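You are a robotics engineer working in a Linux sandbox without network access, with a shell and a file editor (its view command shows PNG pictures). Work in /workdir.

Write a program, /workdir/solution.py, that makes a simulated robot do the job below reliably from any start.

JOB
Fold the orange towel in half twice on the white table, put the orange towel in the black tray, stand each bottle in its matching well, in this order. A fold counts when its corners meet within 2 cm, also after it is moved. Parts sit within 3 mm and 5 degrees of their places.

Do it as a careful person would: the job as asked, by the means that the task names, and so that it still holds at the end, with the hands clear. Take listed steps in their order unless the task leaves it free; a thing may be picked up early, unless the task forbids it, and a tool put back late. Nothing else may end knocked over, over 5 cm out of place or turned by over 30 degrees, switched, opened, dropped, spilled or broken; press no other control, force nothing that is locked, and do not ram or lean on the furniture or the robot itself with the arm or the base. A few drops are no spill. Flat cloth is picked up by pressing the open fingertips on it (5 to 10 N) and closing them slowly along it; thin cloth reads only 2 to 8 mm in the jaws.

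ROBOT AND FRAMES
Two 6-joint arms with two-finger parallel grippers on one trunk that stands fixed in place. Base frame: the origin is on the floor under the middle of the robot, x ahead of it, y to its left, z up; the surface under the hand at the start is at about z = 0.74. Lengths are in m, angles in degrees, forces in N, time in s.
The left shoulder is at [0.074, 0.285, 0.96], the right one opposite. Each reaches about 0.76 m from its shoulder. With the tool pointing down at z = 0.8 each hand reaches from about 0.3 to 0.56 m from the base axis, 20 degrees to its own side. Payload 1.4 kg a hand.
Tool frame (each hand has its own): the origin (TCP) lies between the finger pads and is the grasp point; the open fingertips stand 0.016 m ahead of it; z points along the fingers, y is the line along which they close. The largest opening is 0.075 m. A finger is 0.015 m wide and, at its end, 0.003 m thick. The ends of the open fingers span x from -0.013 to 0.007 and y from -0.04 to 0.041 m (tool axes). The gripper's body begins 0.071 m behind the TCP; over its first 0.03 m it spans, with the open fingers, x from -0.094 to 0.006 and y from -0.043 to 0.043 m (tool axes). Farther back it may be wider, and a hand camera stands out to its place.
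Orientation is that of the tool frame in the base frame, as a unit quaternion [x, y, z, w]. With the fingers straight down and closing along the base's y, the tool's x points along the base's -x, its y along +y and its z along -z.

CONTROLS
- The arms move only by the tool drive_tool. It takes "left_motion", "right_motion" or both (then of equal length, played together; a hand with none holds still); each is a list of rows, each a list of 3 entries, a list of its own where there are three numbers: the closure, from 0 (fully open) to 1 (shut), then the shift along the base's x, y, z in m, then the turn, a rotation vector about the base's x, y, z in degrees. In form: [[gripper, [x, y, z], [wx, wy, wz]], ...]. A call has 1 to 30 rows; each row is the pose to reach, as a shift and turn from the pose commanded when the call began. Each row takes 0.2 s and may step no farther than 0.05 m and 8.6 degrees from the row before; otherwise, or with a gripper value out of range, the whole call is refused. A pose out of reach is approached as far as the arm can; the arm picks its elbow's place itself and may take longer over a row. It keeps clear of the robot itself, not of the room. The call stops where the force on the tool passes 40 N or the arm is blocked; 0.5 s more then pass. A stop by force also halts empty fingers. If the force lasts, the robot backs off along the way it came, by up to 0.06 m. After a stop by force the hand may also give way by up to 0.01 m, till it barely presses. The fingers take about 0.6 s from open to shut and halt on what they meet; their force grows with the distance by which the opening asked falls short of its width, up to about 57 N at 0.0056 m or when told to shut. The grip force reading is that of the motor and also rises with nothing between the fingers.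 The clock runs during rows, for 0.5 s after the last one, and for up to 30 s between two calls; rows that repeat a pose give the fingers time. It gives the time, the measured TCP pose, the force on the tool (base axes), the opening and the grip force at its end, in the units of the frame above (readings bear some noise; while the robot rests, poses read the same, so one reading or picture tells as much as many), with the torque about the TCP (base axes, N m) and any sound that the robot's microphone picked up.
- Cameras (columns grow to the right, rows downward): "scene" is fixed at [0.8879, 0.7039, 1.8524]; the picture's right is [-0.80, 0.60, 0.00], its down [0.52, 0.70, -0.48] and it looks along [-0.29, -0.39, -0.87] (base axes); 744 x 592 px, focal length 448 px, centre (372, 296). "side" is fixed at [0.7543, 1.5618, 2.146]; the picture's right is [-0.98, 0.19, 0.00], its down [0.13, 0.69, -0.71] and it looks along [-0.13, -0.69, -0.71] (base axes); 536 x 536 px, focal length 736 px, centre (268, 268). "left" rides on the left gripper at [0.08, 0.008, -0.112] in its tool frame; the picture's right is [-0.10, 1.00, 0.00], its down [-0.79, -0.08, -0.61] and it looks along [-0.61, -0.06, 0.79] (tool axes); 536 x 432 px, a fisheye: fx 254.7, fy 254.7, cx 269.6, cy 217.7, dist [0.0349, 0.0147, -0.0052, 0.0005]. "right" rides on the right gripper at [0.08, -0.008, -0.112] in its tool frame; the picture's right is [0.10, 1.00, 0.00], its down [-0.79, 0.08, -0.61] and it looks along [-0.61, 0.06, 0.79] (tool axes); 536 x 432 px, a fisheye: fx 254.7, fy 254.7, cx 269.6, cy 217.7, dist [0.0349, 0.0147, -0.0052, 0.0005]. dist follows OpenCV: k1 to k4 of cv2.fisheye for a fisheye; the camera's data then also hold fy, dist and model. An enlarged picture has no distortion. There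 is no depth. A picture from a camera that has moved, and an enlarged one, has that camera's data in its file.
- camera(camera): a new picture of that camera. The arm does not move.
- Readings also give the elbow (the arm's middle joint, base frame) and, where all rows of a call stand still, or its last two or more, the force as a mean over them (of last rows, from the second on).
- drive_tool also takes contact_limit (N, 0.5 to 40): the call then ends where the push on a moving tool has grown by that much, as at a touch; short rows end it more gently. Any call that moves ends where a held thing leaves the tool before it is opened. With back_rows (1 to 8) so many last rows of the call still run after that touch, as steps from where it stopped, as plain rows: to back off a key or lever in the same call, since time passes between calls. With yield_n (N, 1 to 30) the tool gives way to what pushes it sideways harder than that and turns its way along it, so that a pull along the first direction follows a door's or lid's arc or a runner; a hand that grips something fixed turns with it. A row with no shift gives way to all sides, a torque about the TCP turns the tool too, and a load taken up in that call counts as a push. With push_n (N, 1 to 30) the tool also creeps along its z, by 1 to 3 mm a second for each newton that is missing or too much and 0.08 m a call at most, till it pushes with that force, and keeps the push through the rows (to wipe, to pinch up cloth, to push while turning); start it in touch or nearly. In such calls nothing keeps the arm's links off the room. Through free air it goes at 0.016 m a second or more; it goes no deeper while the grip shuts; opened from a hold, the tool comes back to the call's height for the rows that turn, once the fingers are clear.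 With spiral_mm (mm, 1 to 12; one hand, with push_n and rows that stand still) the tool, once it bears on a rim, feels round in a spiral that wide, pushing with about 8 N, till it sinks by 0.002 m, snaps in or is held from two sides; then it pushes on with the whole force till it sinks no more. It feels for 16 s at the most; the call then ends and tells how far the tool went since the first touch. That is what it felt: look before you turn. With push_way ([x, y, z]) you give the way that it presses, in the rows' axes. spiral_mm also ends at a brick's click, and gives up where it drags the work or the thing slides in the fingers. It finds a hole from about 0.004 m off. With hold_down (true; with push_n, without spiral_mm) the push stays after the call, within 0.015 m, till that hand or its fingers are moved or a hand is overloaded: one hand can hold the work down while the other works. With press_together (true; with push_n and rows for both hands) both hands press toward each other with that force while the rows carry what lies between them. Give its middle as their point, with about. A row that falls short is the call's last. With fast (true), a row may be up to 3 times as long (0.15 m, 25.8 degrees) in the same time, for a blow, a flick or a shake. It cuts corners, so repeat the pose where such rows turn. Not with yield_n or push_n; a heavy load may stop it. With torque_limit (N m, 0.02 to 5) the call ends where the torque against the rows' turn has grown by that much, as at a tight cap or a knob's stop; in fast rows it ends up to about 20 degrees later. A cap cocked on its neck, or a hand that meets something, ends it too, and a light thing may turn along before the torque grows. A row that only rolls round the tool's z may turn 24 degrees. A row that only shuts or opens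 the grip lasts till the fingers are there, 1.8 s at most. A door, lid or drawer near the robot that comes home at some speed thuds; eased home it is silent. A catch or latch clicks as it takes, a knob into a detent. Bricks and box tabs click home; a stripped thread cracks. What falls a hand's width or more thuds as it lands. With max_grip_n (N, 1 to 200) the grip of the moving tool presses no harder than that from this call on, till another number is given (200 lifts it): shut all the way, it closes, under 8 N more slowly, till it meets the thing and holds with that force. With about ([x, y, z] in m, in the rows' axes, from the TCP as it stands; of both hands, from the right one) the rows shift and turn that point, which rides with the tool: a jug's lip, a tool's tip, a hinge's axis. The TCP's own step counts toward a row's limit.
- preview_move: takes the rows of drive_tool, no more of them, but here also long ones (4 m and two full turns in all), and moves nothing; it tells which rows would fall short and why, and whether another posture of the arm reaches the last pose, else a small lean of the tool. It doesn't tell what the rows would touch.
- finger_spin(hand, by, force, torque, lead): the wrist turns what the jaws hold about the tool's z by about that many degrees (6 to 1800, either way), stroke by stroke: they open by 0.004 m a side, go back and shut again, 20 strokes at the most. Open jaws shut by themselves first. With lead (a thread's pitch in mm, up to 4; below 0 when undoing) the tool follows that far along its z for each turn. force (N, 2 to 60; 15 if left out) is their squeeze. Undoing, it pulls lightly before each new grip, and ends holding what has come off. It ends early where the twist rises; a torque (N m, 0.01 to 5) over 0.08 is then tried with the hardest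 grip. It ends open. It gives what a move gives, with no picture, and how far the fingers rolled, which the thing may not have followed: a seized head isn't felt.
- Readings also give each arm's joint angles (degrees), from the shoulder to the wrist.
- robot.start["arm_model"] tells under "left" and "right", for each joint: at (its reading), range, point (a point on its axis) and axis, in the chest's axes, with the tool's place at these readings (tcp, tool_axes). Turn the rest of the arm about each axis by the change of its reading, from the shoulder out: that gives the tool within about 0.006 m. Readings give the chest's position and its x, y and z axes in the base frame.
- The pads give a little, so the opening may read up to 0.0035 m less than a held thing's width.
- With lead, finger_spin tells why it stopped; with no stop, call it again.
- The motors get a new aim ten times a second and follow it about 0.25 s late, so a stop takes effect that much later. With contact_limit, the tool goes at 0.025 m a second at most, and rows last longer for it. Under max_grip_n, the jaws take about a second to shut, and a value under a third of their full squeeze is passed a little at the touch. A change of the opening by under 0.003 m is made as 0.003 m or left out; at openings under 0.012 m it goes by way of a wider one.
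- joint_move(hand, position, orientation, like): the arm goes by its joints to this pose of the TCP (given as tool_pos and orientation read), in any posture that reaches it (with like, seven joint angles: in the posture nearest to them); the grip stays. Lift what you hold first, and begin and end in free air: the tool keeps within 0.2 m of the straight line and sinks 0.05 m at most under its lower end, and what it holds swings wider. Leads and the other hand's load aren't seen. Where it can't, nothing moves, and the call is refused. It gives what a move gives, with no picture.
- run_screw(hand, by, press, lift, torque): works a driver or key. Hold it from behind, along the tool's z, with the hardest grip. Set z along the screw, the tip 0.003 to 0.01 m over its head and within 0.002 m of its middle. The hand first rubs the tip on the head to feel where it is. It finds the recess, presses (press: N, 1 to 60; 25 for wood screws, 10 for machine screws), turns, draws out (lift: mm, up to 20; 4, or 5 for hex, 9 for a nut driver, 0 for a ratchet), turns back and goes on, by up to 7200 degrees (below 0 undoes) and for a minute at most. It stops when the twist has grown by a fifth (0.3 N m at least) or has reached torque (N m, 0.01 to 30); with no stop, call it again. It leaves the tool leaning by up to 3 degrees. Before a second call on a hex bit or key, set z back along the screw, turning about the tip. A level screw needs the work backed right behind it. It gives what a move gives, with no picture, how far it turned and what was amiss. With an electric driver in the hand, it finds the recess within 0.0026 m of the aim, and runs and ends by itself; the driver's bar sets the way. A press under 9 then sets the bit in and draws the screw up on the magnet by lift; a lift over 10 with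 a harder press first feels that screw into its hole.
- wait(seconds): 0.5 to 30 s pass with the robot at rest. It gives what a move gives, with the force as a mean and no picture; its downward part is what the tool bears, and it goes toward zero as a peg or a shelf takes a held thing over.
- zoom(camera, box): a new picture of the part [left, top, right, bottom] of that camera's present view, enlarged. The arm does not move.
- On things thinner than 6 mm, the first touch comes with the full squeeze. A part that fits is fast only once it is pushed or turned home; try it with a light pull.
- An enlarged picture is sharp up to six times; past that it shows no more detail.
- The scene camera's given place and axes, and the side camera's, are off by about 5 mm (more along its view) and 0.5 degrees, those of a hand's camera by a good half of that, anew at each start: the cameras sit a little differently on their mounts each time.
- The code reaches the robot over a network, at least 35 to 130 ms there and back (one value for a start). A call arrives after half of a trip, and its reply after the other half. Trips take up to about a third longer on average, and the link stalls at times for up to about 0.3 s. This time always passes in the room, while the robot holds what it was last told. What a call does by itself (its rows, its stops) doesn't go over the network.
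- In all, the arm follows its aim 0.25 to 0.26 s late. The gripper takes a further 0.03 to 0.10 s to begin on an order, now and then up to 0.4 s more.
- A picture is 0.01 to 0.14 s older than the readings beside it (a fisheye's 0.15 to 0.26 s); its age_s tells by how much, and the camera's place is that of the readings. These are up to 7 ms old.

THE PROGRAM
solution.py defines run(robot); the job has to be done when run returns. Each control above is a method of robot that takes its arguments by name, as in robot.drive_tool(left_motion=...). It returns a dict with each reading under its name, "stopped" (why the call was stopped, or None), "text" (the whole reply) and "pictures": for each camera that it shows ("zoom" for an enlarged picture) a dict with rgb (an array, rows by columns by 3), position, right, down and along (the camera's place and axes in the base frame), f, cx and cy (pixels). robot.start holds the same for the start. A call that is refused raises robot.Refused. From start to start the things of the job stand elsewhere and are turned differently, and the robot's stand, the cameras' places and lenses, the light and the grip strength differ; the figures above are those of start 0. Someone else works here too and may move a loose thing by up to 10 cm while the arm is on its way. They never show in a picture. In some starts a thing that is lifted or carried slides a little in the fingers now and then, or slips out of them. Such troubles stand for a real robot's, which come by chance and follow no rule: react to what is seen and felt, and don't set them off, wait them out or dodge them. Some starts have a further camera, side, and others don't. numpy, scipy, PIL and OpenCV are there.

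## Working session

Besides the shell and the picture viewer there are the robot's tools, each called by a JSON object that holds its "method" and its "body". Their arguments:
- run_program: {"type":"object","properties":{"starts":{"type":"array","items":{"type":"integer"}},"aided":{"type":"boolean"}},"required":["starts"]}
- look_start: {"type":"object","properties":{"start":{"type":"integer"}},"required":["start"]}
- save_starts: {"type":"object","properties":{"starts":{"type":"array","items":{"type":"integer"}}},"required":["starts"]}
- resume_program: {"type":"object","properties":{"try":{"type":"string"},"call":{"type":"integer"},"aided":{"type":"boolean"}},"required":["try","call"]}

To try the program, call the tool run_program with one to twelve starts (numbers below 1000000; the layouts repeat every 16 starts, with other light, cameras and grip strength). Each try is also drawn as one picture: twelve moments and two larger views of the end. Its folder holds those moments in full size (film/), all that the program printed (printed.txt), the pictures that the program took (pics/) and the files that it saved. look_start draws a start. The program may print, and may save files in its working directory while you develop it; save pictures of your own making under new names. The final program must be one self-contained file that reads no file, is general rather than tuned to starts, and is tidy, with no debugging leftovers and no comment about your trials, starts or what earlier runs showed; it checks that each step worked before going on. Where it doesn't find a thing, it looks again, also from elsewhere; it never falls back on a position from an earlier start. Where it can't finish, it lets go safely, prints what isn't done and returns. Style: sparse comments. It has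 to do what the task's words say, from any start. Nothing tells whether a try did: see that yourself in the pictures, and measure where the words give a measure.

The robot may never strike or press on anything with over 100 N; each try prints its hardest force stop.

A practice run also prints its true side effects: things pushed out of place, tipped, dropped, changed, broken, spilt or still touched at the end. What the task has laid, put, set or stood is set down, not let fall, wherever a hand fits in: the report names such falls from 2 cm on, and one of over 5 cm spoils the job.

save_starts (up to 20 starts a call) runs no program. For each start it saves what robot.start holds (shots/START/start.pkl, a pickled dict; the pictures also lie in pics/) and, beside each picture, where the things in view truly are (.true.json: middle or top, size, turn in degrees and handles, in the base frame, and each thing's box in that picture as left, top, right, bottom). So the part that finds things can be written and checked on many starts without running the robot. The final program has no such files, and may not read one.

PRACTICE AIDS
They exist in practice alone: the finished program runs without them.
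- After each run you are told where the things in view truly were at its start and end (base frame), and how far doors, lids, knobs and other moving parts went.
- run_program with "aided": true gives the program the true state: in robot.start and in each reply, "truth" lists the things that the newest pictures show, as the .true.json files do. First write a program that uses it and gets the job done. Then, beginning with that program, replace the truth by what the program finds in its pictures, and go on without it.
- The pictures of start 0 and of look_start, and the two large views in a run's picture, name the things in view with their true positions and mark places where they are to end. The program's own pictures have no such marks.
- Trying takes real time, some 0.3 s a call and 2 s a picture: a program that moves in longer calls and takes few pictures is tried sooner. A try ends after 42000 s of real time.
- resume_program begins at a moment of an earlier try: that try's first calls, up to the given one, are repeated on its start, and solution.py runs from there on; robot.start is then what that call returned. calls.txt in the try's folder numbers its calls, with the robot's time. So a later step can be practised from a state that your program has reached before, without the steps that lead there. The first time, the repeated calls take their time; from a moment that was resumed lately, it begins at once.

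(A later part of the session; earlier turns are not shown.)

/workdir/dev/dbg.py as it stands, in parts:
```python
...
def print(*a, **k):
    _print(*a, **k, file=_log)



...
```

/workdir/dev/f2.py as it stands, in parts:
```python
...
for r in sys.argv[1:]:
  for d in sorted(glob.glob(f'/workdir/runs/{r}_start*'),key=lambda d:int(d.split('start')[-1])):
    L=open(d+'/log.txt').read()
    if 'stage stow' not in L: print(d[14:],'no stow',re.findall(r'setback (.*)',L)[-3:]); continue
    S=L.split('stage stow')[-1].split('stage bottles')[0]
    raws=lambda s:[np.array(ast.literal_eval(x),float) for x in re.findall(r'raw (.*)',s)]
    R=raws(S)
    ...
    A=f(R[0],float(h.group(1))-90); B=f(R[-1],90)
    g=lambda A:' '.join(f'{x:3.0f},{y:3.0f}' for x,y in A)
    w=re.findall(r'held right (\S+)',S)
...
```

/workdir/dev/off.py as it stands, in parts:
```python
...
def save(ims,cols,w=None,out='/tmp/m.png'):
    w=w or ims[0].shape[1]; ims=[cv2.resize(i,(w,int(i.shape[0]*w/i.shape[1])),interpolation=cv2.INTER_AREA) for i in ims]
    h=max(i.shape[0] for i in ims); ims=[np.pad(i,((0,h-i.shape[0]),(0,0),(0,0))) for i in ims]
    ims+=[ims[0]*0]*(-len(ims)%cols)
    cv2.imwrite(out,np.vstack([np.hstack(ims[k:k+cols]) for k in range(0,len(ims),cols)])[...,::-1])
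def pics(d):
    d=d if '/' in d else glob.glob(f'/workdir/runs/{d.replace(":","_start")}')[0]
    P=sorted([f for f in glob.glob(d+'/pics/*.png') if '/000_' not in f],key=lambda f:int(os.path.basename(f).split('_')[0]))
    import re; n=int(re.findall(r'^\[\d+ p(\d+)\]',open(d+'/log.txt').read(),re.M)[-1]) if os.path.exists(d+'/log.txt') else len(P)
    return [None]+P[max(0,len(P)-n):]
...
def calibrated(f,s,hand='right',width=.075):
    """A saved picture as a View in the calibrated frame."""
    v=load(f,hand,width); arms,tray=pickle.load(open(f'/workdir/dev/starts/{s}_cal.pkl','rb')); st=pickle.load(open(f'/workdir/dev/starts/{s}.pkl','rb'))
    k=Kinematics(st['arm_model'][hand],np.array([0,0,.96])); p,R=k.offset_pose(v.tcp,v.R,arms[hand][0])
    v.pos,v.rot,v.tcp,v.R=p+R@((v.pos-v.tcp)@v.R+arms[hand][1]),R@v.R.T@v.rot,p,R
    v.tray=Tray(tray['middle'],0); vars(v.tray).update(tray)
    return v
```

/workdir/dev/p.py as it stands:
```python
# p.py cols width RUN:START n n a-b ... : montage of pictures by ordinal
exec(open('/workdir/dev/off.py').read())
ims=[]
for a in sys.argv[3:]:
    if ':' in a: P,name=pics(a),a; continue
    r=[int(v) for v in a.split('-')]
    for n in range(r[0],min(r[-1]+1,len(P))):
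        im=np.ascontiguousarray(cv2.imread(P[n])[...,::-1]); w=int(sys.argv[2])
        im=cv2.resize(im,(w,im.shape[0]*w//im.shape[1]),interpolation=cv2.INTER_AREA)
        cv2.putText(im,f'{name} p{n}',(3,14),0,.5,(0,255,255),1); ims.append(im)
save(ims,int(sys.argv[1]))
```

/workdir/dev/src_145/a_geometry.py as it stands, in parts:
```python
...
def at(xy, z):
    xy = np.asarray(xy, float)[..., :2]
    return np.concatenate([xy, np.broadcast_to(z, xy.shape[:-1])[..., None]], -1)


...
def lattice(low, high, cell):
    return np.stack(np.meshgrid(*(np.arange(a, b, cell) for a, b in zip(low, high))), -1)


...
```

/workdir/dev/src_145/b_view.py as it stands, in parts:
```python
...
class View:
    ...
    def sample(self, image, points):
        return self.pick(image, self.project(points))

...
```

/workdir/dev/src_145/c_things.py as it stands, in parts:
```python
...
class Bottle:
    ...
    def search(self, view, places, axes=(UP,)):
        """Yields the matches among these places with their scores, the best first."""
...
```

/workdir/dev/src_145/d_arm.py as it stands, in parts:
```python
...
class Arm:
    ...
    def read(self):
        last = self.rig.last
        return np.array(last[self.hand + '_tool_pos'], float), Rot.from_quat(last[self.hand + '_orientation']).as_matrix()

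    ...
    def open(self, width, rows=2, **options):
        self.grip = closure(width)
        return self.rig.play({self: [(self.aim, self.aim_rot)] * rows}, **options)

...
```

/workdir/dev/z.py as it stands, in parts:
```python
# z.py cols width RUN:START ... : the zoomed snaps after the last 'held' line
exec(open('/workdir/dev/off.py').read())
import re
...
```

View /tmp/m.png

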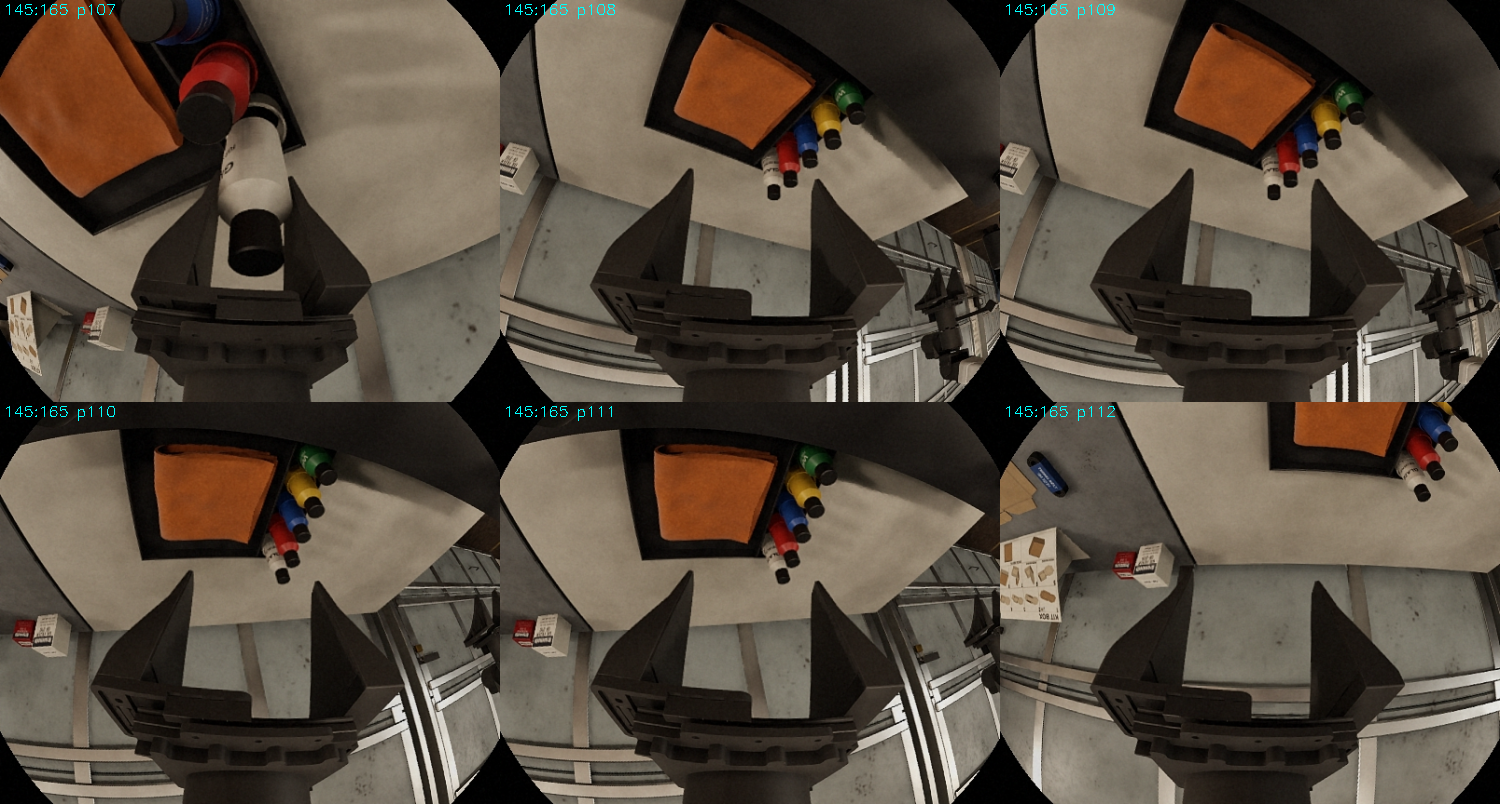

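```bash
cd /workdir && awk '/^\[5[3-6][0-9]/' runs/145_start165/log.txt | grep -v lower | cut -c1-150 | head -60; python3 dev/p.py 3 500 145:165 135-140
```

```text
[532 p134] sunk -0.0074
[533 p134] setback the red bottle would not go into its well
[533 p134] route 0.1929 12 -0.0058
[536 p135] regard 0.9677 [-1.0368  0.3252  0.3281] [ 0.1998 -0.0606  0.0185]
[545 p136] inspect green 1.0000 0.9661 [-3.1  0.5 -0.6]
[545 p136] inspect yellow 1.0000 0.9663 [-2.6  0.8  0.2]
[545 p136] inspect blue 1.0000 0.9819 [-2.   1.5  1. ]
[545 p136] inspect red 0.4524 0.0000 [0. 0. 0.]
[545 p136] inspect white 1.0000 1.0000 [ 0.6 -0.8  2. ]
[548 p137] spot red False 1.0164 0.5484 0.0000 foot [ 383.3 -263.2  773.5] err [  28.2 -373.1   -8.2]
[548 p137] spot red False 0.9524 0.3200 0.0000 foot [ 492.5 -215.6  782. ] err [ 135.8 -271.1  -13. ]
[551 p138] spot red True 1.1581 0.9048 0.1667 foot [ 350.2 -100.4  766.4] err [  37.7 -193.5   25.4]
[551 p138] spot red False 1.4200 0.9286 0.8011 foot [355.5 -16.7 769.1] err [  62.3 -151.2  -15.1]
[551 p138] spot red False 1.0100 0.8947 0.2381 foot [444.  -39.3 785.5] err [  96.5 -161.6   -9.8]
[551 p138] spot red False 0.9516 0.7143 0.0000 foot [ 462.5 -307.9  759.5] err [ 102.7 -388.8  -14.5]
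[551 p138] spot red False 0.9234 0.8108 0.3333 foot [298.4 -78.3 774.3] err [  42.7 -174.7  -21.8]
[551 p138] plan red False 0.0028 0.0114 ((-72.9861 6.3173) (-123.0526 5.0000)) [ 0.4017 -0.4371  0.76  ] [-0.5454 -0.8382  0.    ]
[554 p139] setback the red bottle is not where it was
[559 p140] inspect green 0.9800 0.9508 [-3.3  0.6 -1.2]
[559 p140] inspect yellow 1.0000 0.9960 [-2.8  0.5 -0.1]
[559 p140] inspect blue 1.0000 1.0000 [-1.3753  1.3067  0.7166]
[559 p140] inspect red 0.3488 0.0000 [0. 0. 0.]
[559 p140] inspect white 1.0000 1.0000 [ 0.1852 -0.7474  1.4855]
[562 p141] spot red True 1.2075 0.8226 0.1709 foot [356.5 -99.  761.2] err [  42.  -191.7   20. ]
[562 p141] spot red True 0.9476 0.7143 0.0000 foot [ 336.8 -141.5  768.1] err [  39.7 -231.6   26.4]
[562 p141] spot red False 1.5731 0.7742 0.6729 foot [386.1 -37.1 756.3] err [  55.9 -167.6  -20.7]
[562 p141] spot red False 1.1348 0.8205 0.2381 foot [443.1 -40.1 777.7] err [  94.3 -161.   -15.8]
[562 p141] spot red False 0.9491 0.8148 0.0833 foot [ 441.3 -123.2  786.1] err [  78.1 -196.6  -10.6]
[562 p141] spot red False 0.9404 0.6129 0.0098 foot [ 389.2 -200.4  788.5] err [  57.4 -234.3  -16.3]
[565 p142] spot red True 1.0419 0.9091 0.1667 foot [336.4 -86.2 766.3] err [  23.8 -186.9   23.3]
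[565 p142] spot red False 1.5640 0.7400 0.7877 foot [402.7 -35.  762.3] err [  56.9 -155.7  -17. ]
[565 p142] spot red False 1.5635 0.8919 0.7143 foot [374.8 -60.4 780.1] err [  16.  -166.5  -10.9]
[565 p142] spot red False 1.1084 0.7917 0.5556 foot [355.4 -57.9 782.1] err [  92.3 -171.2  -14.9]
[565 p142] spot red False 1.0160 0.7636 0.0010 foot [ 347.4 -307.8  788.5] err [ -16.2 -387.   -12.5]
[565 p142] spot red False 0.9849 0.5323 0.0000 foot [ 385.8 -194.8  784.6] err [  54.6 -227.8  -16. ]
[565 p142] setback there is no room to move the red bottle
```

View /tmp/m.png

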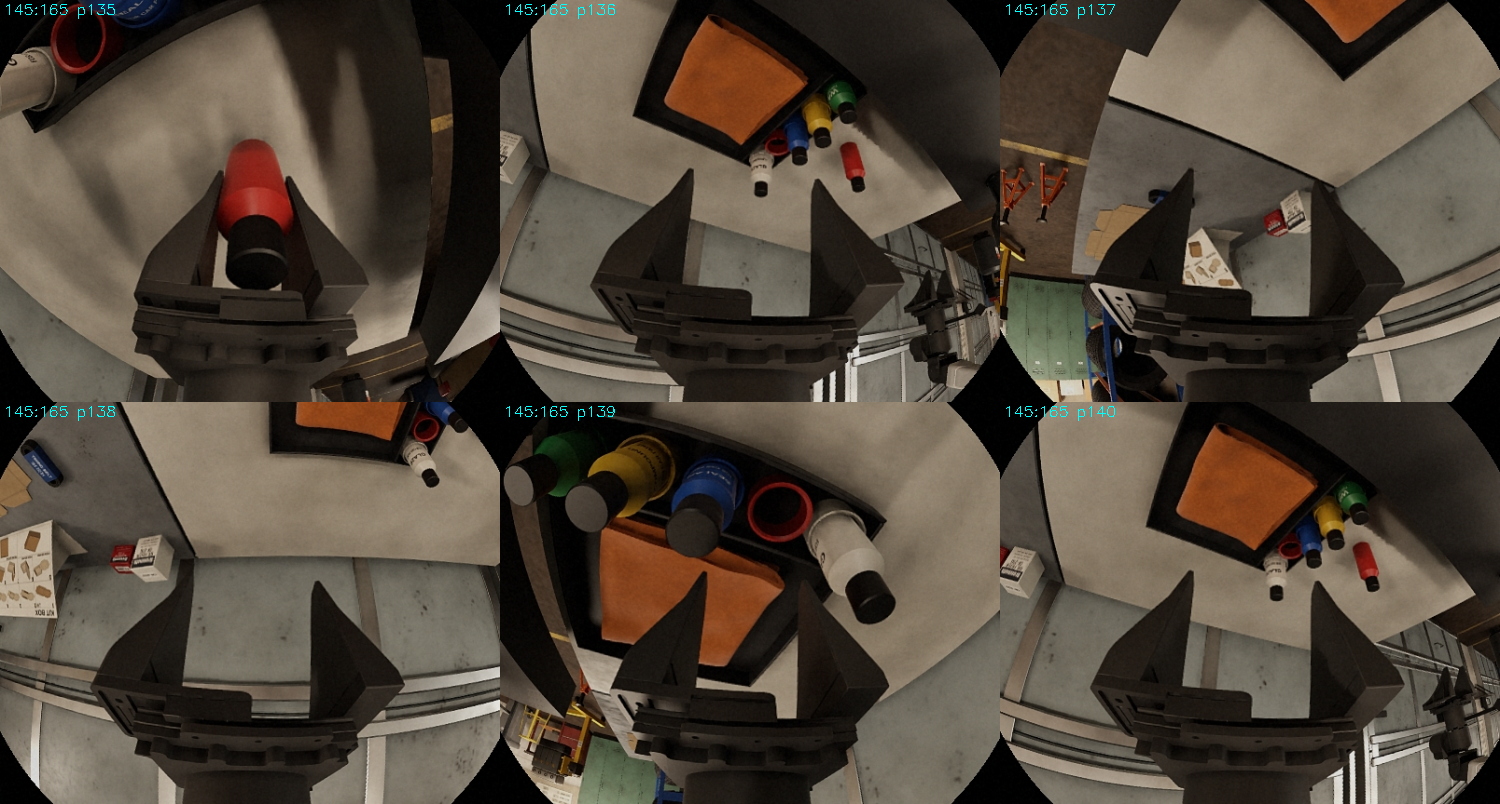

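```bash
cd /workdir && for r in 110 124 145; do grep -h "sunk" runs/${r}_start*/log.txt | awk '{printf "%d ", $NF*1000}'; echo; done; grep -B8 "sunk -\|sunk 0.00" runs/1[12][04]_start*/log.txt runs/145_start16[0-46-9]/log.txt runs/145_start17*/log.txt | grep "sight\|sunk" | cut -c1-150; python3 dev/p.py 4 400 145:168 52-59
```

```text
25 25 27 26 25 26 25 27 23 24 25 25 26 25 23 25 25 25 25 24 26 26 25 24 27 26 25 25 26 26 29 26 27 27 25 25 26 26 24 25 26 26 26 23 26 25 25 26 25 29 26 26 24 24 
26 26 25 27 25 26 26 26 25 24 24 24 24 25 25 24 25 26 25 24 28 26 26 27 26 26 24 25 25 22 25 25 26 26 23 25 26 26 25 24 25 27 28 27 24 24 24 25 25 25 25 25 26 26 22 26 25 24 26 25 
27 26 25 28 26 26 25 25 26 26 26 30 27 26 1 26 25 25 25 26 23 25 24 26 26 23 25 27 26 28 26 19 7 -5 -5 -7 26 25 25 25 22 25 26 25 25 26 26 26 25 26 22 26 25 26 25 25 3 26 26 27 24 25 25 24 25 26 23 
runs/145_start162/log.txt-[747 p163] sight (0.9892 0.9890 45) [ -1.9  -0.6 -14.7] [ 1.1805 -0.5668] true [  1.6   0.  -15. ] 1
runs/145_start162/log.txt-[750 p164] sight (0.9780 0.9778 45) [ -1.4  -0.8 -14.9] [ 1.028  -0.7392] true [  2.6   0.  -16. ] 1
runs/145_start162/log.txt-[753 p165] sight (0.9663 0.9556 46) [  1.6  -0.1 -15.1] [ 1.0412 -0.7484] true [  4.6   0.  -16. ] 1
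runs/145_start162/log.txt:[756 p165] sunk 0.0019
runs/145_start170/log.txt-[325 p86] sight (0.8333 0.8214 92) [  1.8  -2.  -14.4] [ 1.0747 -0.4596] true [  0.8  -2.  -14. ] 3
runs/145_start170/log.txt-[328 p87] sight (0.8295 0.8352 100) [ -0.1   0.3 -15.3] [ 0.824  -0.1562] true [ -0.2   1.  -15. ] 3
runs/145_start170/log.txt:[332 p87] sunk 0.0031
```

View /tmp/m.png

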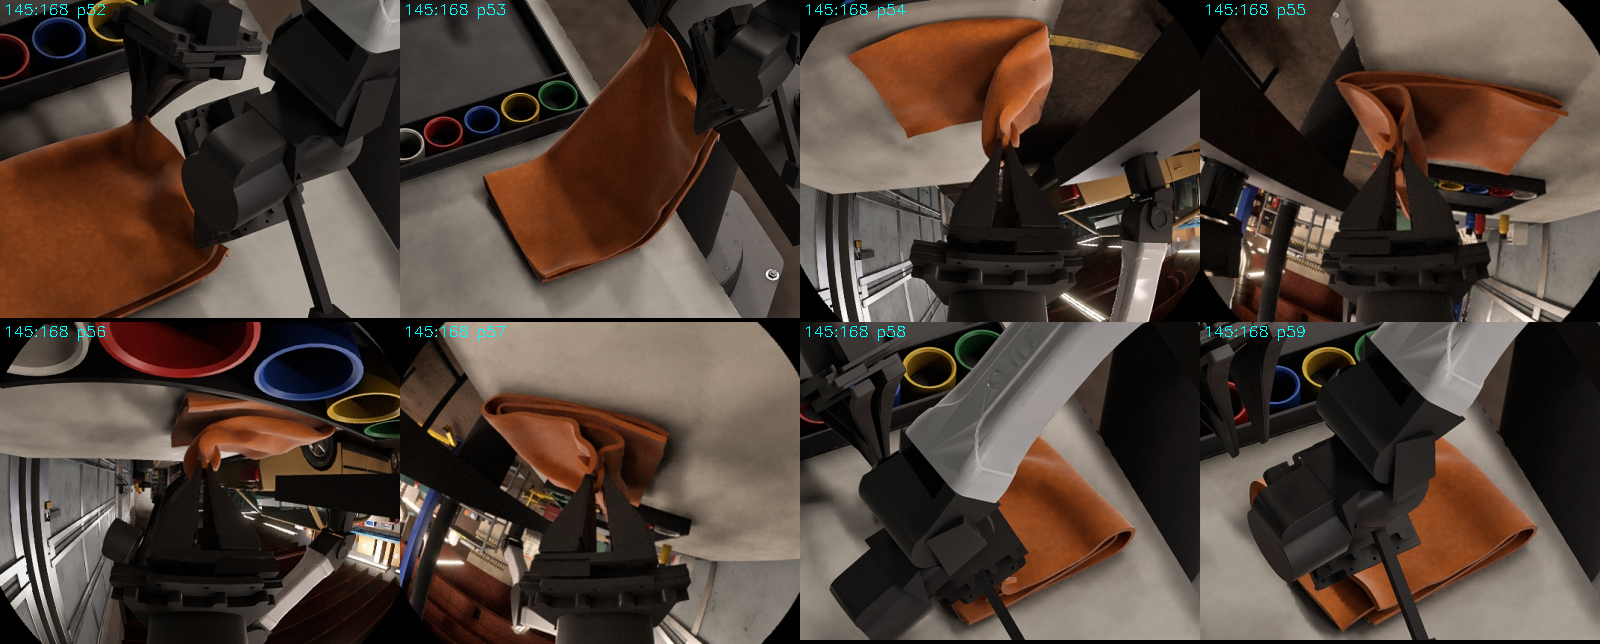

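```bash
cd /workdir && awk '/stage fold1/,/stage stow/' runs/145_start168/log.txt | grep "raw\|stage\|oblong\|press" | cut -c1-150 | tail -22; ls runs/145_start168/pics | sed -n 44,52p; python3 dev/p.py 4 400 145:168 41-45 49-51
```

```text
[120 p26] stage fold1
   raw [[362, 515, 772], [365, 187, 759], [652, 183, 749], [667, 540, 743]]
   raw [[271, 526, 946], [272, 193, 941], [431, 182, 749], [445, 535, 743]]
   raw [[390, 525, 764], [381, 181, 753], [433, 183, 750], [445, 535, 743]]
   raw [[441, 523, 755], [437, 183, 765], [434, 180, 749], [446, 532, 743]]
[170 p39] stage fold_along
[176 p41] oblong (0.1899 0.3685) 0.9136 90.2141
   raw [[441, 523, 755], [440, 183, 763], [436, 181, 749], [446, 532, 743]]
[179 p42] press [ 1.7 -0.1  6.3] (-1.5000 -0.1000 8.9000)
[188 p44] oblong (0.1807 0.3762) 0.9242 89.4157
   raw [[382, 360, 754], [717, 363, 764], [719, 359, 749], [374, 366, 743]]
[189 p45] stage take2
   raw [[382, 340, 790], [707, 370, 764], [709, 366, 748], [376, 346, 761]]
   raw [[246, 336, 953], [440, 344, 764], [441, 340, 749], [240, 344, 925]]
   raw [[411, 331, 785], [439, 354, 753], [441, 344, 745], [389, 337, 767]]
   raw [[460, 348, 744], [435, 356, 753], [437, 347, 745], [431, 353, 769]]
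[244 p59] stage stow
094_left.png
097_left.json
097_left.png
102_left.json
102_left.png
106_left.json
106_left.png
118_left.json
118_left.png
```

View /tmp/m.png

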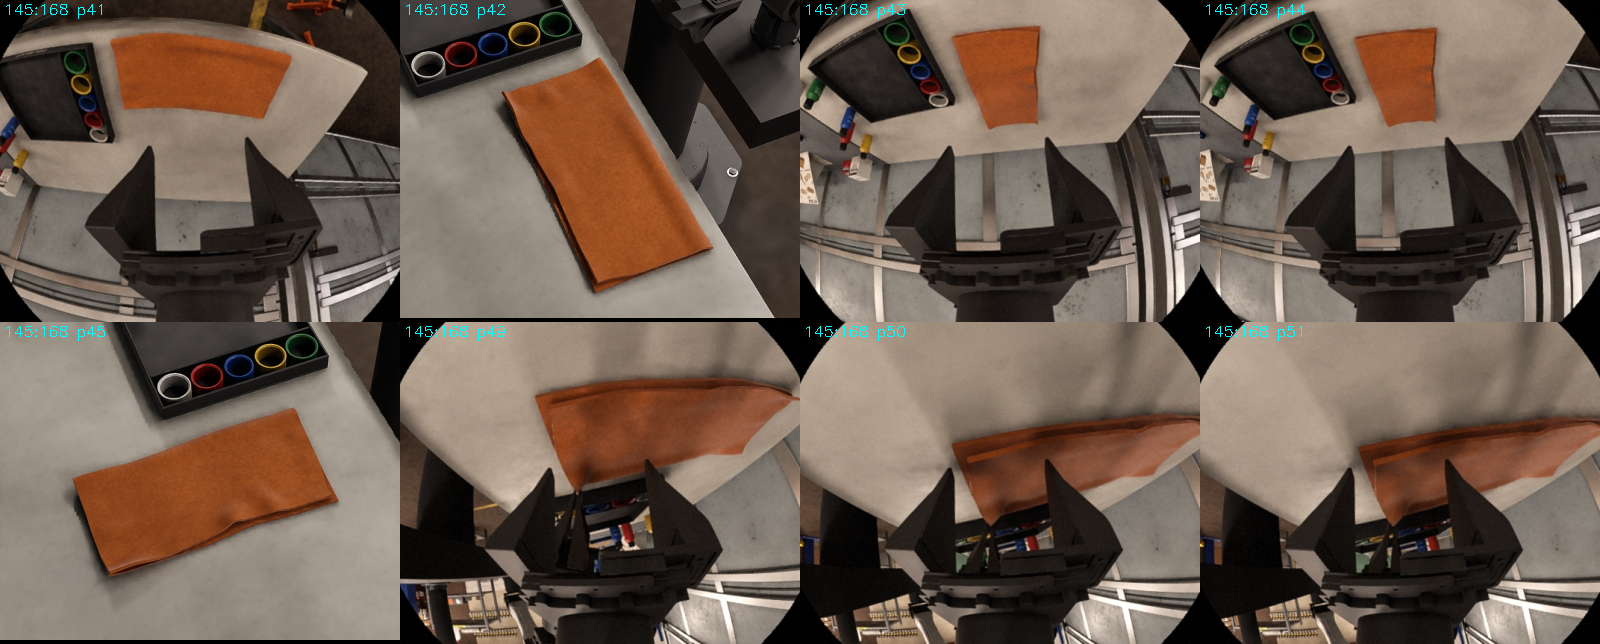

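```bash
cd /workdir && cat dev/off.py | head -60; for s in 161 163 164 167 168 170 160 166; do echo $s $(grep -B3 "stage fold1" runs/145_start$s/log.txt | grep shape | tail -1 | cut -c1-110); awk '/stage fold1/,/stage fold_along/' runs/145_start$s/log.txt | grep -m1 -A1 "raw" | cut -c1-100; done
```

```text
import sys,json,glob,os,pickle,time
exec(''.join(open(f).read() for f in sorted(glob.glob('/workdir/src/[a-h]*.py'))))
np.set_printoptions(precision=4,suppress=True,linewidth=200)
def pic_of(f):
    j=json.load(open(f[:-4]+'.json')); j['rgb']=cv2.imread(f)[...,::-1]; return j
def tool_of(pic,hand):
    s=1 if hand=='right' else -1
    r,a=unit([0.10*s,1.0,0]),unit([-0.61,0.06*s,0.79]); a=unit(a-r*(a@r)); M=np.array([r,np.cross(a,r),a]).T
    R=np.array([pic['right'],pic['down'],pic['along']]).T@M.T
    return np.array(pic['position'])-R@[.08,-.008*s,-.112],R
def load(f,hand='right',width=.075):
    if not os.path.exists(os.path.dirname(f)+f'/000_{hand}.png'):
        import shutil; [shutil.copy(g,os.path.dirname(f)) for g in glob.glob(sorted(glob.glob('/workdir/runs/*_start'+f.split('_start')[-1].split('/')[0]+f'/pics/000_{hand}.png'))[0][:-4]+'.*')]
    p=pic_of(f); v=View(p,balance(pic_of(os.path.dirname(f)+f'/000_{hand}.png')['rgb'])); v.raw=np.ascontiguousarray(p['rgb'])
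    v.tcp,v.R=tool_of(p,hand)
    if 'hide_hand' in globals(): hide_hand(v,v.tcp,v.R,width)
    return v
def draw(v,lines,im=None,col=(0,255,255),k=1):
    im=cv2.resize(v.raw,None,fx=k,fy=k,interpolation=cv2.INTER_CUBIC) if im is None else im
    for p,s in lines: cv2.polylines(im,[(((v.project(p)+.5)*k-.5)*8).astype(np.int32)],False,col,1,cv2.LINE_AA,3)
    return im
def save(ims,cols,w=None,out='/tmp/m.png'):
    w=w or ims[0].shape[1]; ims=[cv2.resize(i,(w,int(i.shape[0]*w/i.shape[1])),interpolation=cv2.INTER_AREA) for i in ims]
    h=max(i.shape[0] for i in ims); ims=[np.pad(i,((0,h-i.shape[0]),(0,0),(0,0))) for i in ims]
    ims+=[ims[0]*0]*(-len(ims)%cols)
    cv2.imwrite(out,np.vstack([np.hstack(ims[k:k+cols]) for k in range(0,len(ims),cols)])[...,::-1])
def pics(d):
    d=d if '/' in d else glob.glob(f'/workdir/runs/{d.replace(":","_start")}')[0]
    P=sorted([f for f in glob.glob(d+'/pics/*.png') if '/000_' not in f],key=lambda f:int(os.path.basename(f).split('_')[0]))
    import re; n=int(re.findall(r'^\[\d+ p(\d+)\]',open(d+'/log.txt').read(),re.M)[-1]) if os.path.exists(d+'/log.txt') else len(P)
    return [None]+P[max(0,len(P)-n):]
LOG=lambda *a: None
def calibrated(f,s,hand='right',width=.075):
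    """A saved picture as a View in the calibrated frame."""
    v=load(f,hand,width); arms,tray=pickle.load(open(f'/workdir/dev/starts/{s}_cal.pkl','rb')); st=pickle.load(open(f'/workdir/dev/starts/{s}.pkl','rb'))
    k=Kinematics(st['arm_model'][hand],np.array([0,0,.96])); p,R=k.offset_pose(v.tcp,v.R,arms[hand][0])
    v.pos,v.rot,v.tcp,v.R=p+R@((v.pos-v.tcp)@v.R+arms[hand][1]),R@v.R.T@v.rot,p,R
    v.tray=Tray(tray['middle'],0); vars(v.tray).update(tray)
    return v
161 [449 p80] shape 0.8804 0.0694 (((398 491) (350 144) (695 165) (709 510)) 0.9100)
   raw [[400, 465, 771], [368, 143, 774], [674, 147, 749], [683, 505, 743]]
[483 p87] snap (674 147 749) (-306 -4 25) (683 505 743) (-283 -40 28)
163 [117 p25] shape 0.9382 0.0000 (((351 449) (342 104) (699 112) (702 463)) 0.9600)
   raw [[371, 440, 768], [366, 105, 776], [669, 98, 750], [676, 456, 743]]
[146 p31] snap (669 98 750) (-303 7 26) (676 456 743) (-305 -16 25)
164 [249 p47] shape 0.8894 0.0000 (((359 451) (395 95) (739 165) (696 510)) 0.9600)
   raw [[374, 434, 766], [418, 97, 771], [717, 140, 749], [673, 495, 743]]
[278 p53] snap (717 140 749) (-299 -43 22) (673 495 743) (-299 -61 23)
167 [114 p26] shape 0.9630 0.0000 (((312 489) (343 133) (693 159) (667 503)) 0.9900)
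   raw [[330, 472, 770], [363, 136, 767], [668, 154, 749], [631, 509, 744]]
[148 p33] snap (668 154 749) (-305 -18 18) (631 509 744) (-301 -37 26)
168 [120 p26] shape 0.9047 0.0000 (((344 524) (341 185) (697 216) (684 559)) 0.9400)
   raw [[362, 515, 772], [365, 187, 759], [652, 183, 749], [667, 540, 743]]
[149 p32] snap (652 183 749) (-287 4 10) (667 540 743) (-305 -25 29)
170 [120 p27] shape 0.9474 0.0000 (((297 539) (325 182) (675 206) (654 552)) 0.9800)
   raw [[319, 521, 772], [348, 185, 772], [653, 198, 749], [620, 554, 743]]
[149 p33] snap (653 198 749) (-305 -13 23) (620 554 743) (-301 -33 29)
160 [132 p29] shape 0.9585 0.0000 (((775 452) (422 501) (382 148) (725 105)) 0.9900)
   raw [[740, 461, 746], [433, 479, 764], [403, 150, 775], [705, 104, 743]]
[171 p37] snap (705 104 743) (-302 46 32) (740 461 746) (-307 18 18)
166 [94 p21] shape 0.9352 0.0000 (((306 444) (339 89) (680 109) (663 459)) 0.9800)
   raw [[325, 429, 771], [362, 94, 773], [667, 112, 748], [627, 467, 745]]
[123 p27] snap (667 112 748) (-305 -18 25) (627 467 745) (-302 -38 26)
```

```bash
cd /workdir && cat > /tmp/c.py <<'E'
exec(open('/workdir/dev/off.py').read())
ims=[]
for s,n,m,c in ((168,26,32,(697,216)),(164,47,53,(739,165)),(167,26,33,(693,159)),(161,80,87,(695,165))):
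    P=pics(f'145:{s}'); v=calibrated(P[n],s,'left')
    g=at(lattice((.29,c[1]/1000-.1),(.77,c[1]/1000+.38),.0012),.744)
    im=v.sample(v.raw,g).astype(np.uint8).transpose(1,0,2)[::-1,::-1].copy(); cv2.putText(im,str(s),(3,14),0,.5,(0,255,255),1); ims.append(im)
    im=cv2.imread(P[m])[...,::-1]; ims.append(cv2.resize(im,(500,400))[:,:400].copy())
save(ims,4)
E
python3 /tmp/c.py
```

```text
(no output)
```

View /tmp/m.png

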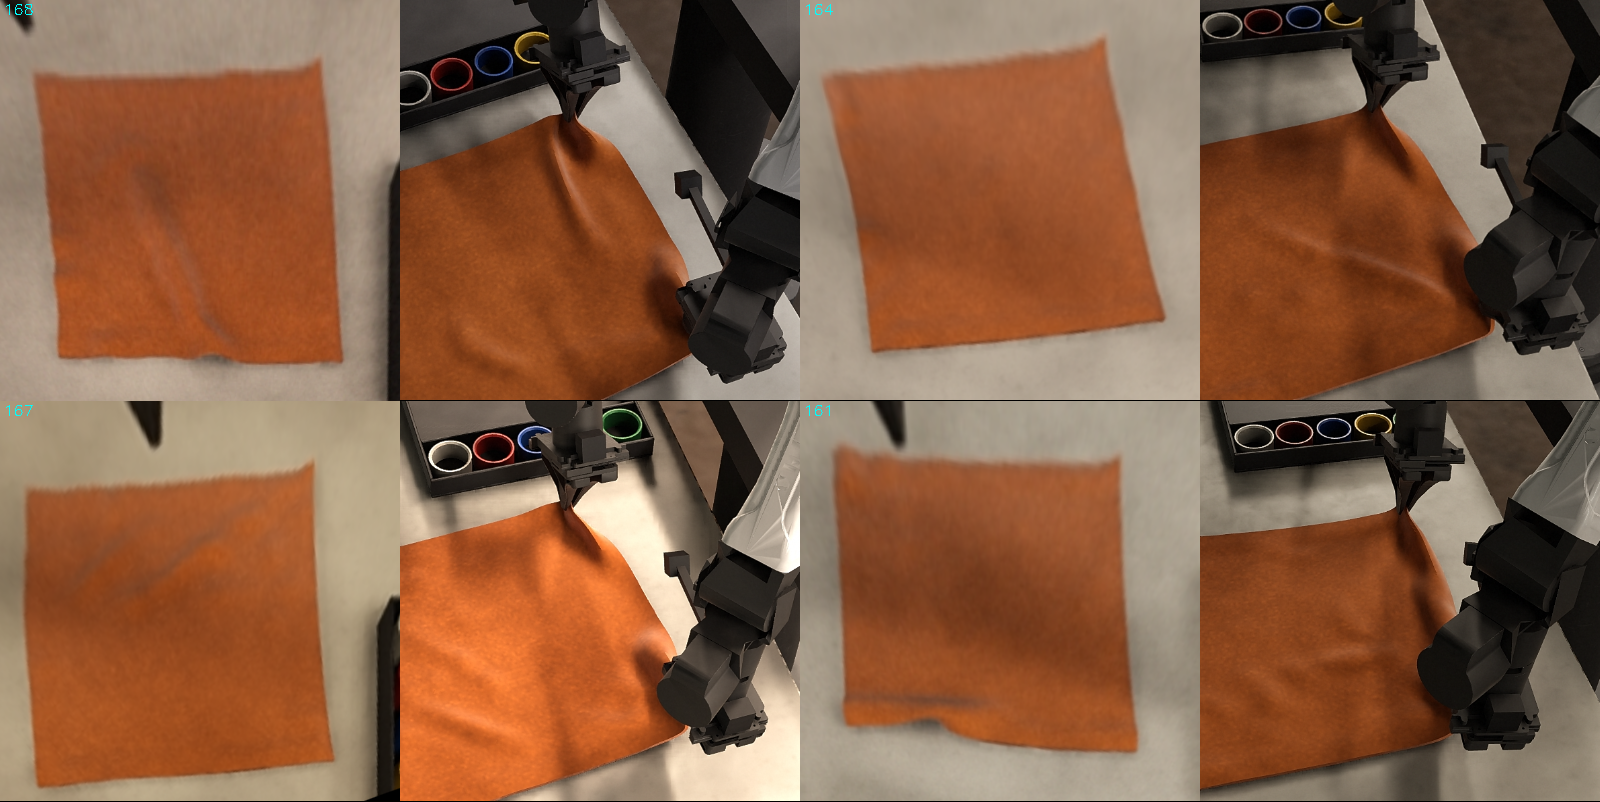

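```bash
cd /workdir && cat > dev/f3.py <<'E'
# f3.py RUNS: outline measures after fold 2 against the true layer offsets
import sys,glob,re,ast,numpy as np
rows=[]
for r in sys.argv[1:]:
  for d in sorted(glob.glob(f'/workdir/runs/{r}_start*'),key=lambda d:int(d.split('start')[-1])):
    L=open(d+'/log.txt').read()
    for part in L.split('stage take2')[1:]:
      if 'stage stow' not in part: continue
      raws=lambda s:[np.array(ast.literal_eval(x),float) for x in re.findall(r'raw (.*)',s)]
      pre=raws(L[:L.index(part)])[-1]; S=part.split('stage stow')[1].split('stage bottles')[0]; R=raws(S)
      if not R: continue
      far=np.argsort(-pre[:,0]); f=far[:2][np.argsort(pre[far[:2],2])]; n=far[2:][np.argsort(-pre[far[2:],2])]; o=[*f,*n]
      h=re.findall(r'oblong \((\S+) (\S+)\) (\S+) (\S+)',S)
      a=np.radians(float(h[0][3])-90); u=np.array([[np.cos(a),np.sin(a)],[-np.sin(a),np.cos(a)]])
      A=(R[0][o][1:,:2]-R[0][o[0],:2])@u.T
      sp=lambda M:max(np.linalg.norm(p[:2]-q[:2]) for p in M for q in M)
      rows.append((sp(R[0]),f"{d[14:].replace('_start',':'):8} {sp(R[0]):2.0f} | "+' '.join(f'{x:3.0f},{y:3.0f}' for x,y in A)+' | '+' ; '.join(f'{float(x[0])*1000:.0f} {float(x[1])*1000:.0f} {float(x[2]):.2f}' for x in h[:3])+f' | end {sp(R[-1]):.0f}',A))
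for r in sorted(rows,key=lambda r:r[0]): print(r[1])
X=np.array([r[2] for r in rows if r[0]<35]); print('mean',X.mean(0).round(1).ravel(),'sd',X.std(0).round(1).ravel())
E
python3 dev/f3.py 110 124 145
```

```text
110:15    6 |   4, -4   2, -1  -0, -3 | 180 190 0.92 ; 182 192 0.94 ; 187 187 0.92 | end 12
124:22    7 |   6, -1   4, -6  -0, -4 | 189 190 0.95 ; 187 196 0.94 ; 189 194 0.92 | end 17
124:25    8 |   5,  0   4, -1  -3,  2 | 186 189 0.95 ; 191 192 0.96 ; 188 203 0.93 | end 13
145:167   9 |   4, -5   2,  1  -3,  1 | 187 190 0.94 ; 186 187 0.95 | end 8
145:164   9 |   8, -1   8, -4   0,  1 | 188 190 0.94 ; 191 191 0.93 | end 11
145:169   9 |   8,  3   8, -0   1, -4 | 189 189 0.93 ; 186 190 0.94 | end 12
145:160  10 |   5, -4   2,  2  -4, -2 | 189 192 0.94 ; 185 187 0.96 | end 15
145:166  10 |   7, -0  10, -2   4, -4 | 186 192 0.93 ; 189 191 0.92 | end 13
124:16   10 |  -9,  4  -4,  4 -10, -2 | 184 195 0.95 ; 191 193 0.96 ; 185 195 0.93 | end 19
124:30   10 |   2,  1   4,  2  -5,  8 | 187 192 0.93 ; 188 204 0.92 ; 187 192 0.94 | end 33
145:165  12 |   8, -4   7,-10   3, -3 | 190 190 0.94 ; 188 191 0.96 ; 188 193 0.95 | end 14
145:171  12 |   6,-10   6, -3  -0, -8 | 191 194 0.91 ; 189 193 0.94 | end 10
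110:7    12 |   5,  3  -2,  3  -6, -0 | 186 189 0.94 ; 186 190 0.94 ; 185 190 0.93 | end 10
110:12   12 |   0,  1  -2, -7 -10,  2 | 188 188 0.94 ; 187 193 0.93 ; 190 192 0.92 | end 21
124:31   12 |   3, -4  -3,  3  -8,  2 | 184 190 0.94 ; 180 198 0.94 ; 186 187 0.94 | end 10
145:170  14 |   1, -0   9,-10  -1, -5 | 192 194 0.91 ; 191 192 0.93 ; 190 193 0.94 | end 13
145:162  14 |   2,  2   8, -2  -4,  5 | 185 194 0.95 ; 187 187 0.95 ; 187 189 0.95 | end 14
110:14   14 |  -1, 12  -1,  8 -10, 10 | 189 191 0.90 ; 183 187 0.94 ; 184 200 0.90 | end 16
124:24   15 |   3, -1   8, -8  -4,  1 | 187 194 0.94 ; 191 197 0.93 ; 188 193 0.92 | end 13
110:3    15 |   4, -7  -1, -2  -9,  1 | 186 189 0.93 ; 186 190 0.95 ; 190 192 0.92 | end 12
124:21   15 |   4, -1   9, 12  -1,  3 | 193 194 0.93 ; 195 205 0.91 ; 194 205 0.91 | end 144
110:9    15 |   9, -8   6,  1  -6, -3 | 185 193 0.95 ; 190 190 0.95 ; 188 192 0.94 | end 28
110:11   16 |   2,  1   4, -6  -8,  4 | 191 194 0.92 ; 190 193 0.93 ; 195 195 0.92 | end 20
110:10   16 |   1,  3   4,-11 -11, -8 | 187 190 0.93 ; 192 192 0.92 ; 186 188 0.93 | end 15
110:4    16 |   5, -5  -9,  4 -10,  2 | 183 186 0.95 ; 184 200 0.93 ; 186 195 0.93 | end 39
145:163  17 |   5,  2   8,  3  -7, -4 | 186 196 0.94 ; 187 189 0.94 | end 14
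110:2    18 |   0,  1   7,-13 -11,-10 | 186 194 0.93 ; 191 193 0.91 ; 186 192 0.92 | end 18
124:17   18 |  11, -3  18, -1   5, -9 | 189 190 0.94 ; 195 198 0.92 ; 198 201 0.91 | end 138
124:29   20 |  12, -8  20, -2   7, -9 | 189 190 0.95 ; 190 198 0.92 ; 190 213 0.89 | end 73
145:161  21 |  11, -4  14,  2   9,-19 | 188 194 0.93 ; 188 189 0.94 | end 18
124:20   21 |   9,-15  -1,  4  -3,  2 | 186 190 0.93 ; 193 197 0.89 ; 188 211 0.87 | end 29
124:19   23 |   8, -5  11, -1 -12, -1 | 191 192 0.92 ; 188 208 0.91 ; 193 200 0.91 | end 13
145:168  27 |   0,  9  24, -4  -0,  7 | 188 205 0.91 ; 188 204 0.91 | end 27
110:1    28 |   6,-22   1,  5  -3,  1 | 189 192 0.93 ; 191 202 0.92 ; 193 198 0.90 | end 18
124:28   28 |   8,-20 -10,  2  -9,  2 | 187 191 0.92 ; 189 200 0.91 ; 190 198 0.92 | end 38
mean [ 4.6 -2.6  5.  -1.1 -3.7 -1.2] sd [4.  6.8 7.2 5.3 5.4 5.6]
```

```bash
cd /workdir && cat > /tmp/c.py <<'E'
exec(open('/workdir/dev/off.py').read())
import re,ast
ims=[]
for name in '145:167 145:164 145:160 145:166 145:170 145:163 124:17 124:29 145:161 124:20 124:19 145:168 110:1 124:28 124:25 110:14'.split():
    s=int(name.split(':')[1]); L=open(f'/workdir/runs/{name.replace(":","_start")}/log.txt').read()
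    S=L.split('stage stow')[1]; n=int(re.search(r'p(\d+)\] oblong',S).group(1)); C=np.array(ast.literal_eval(re.search(r'raw (.*)',S).group(1)))/1000
    P=pics(name); v=calibrated(P[n],s,'left'); c=C.mean(0)
    g=at(lattice(c[:2]-.08,c[:2]+.04,.0004),.755)[:300,:300]
    im=v.sample(v.raw,g); im=(im*200/np.percentile(im,90)).clip(0,255).astype(np.uint8).transpose(1,0,2)[::-1,::-1].copy(); cv2.putText(im,name+' %d %d %d'%tuple(1000*(v.pos-c)),(3,14),0,.45,(0,0,255),1); ims.append(im)
save(ims,4)
E
python3 /tmp/c.py
```

```text
(no output)
```

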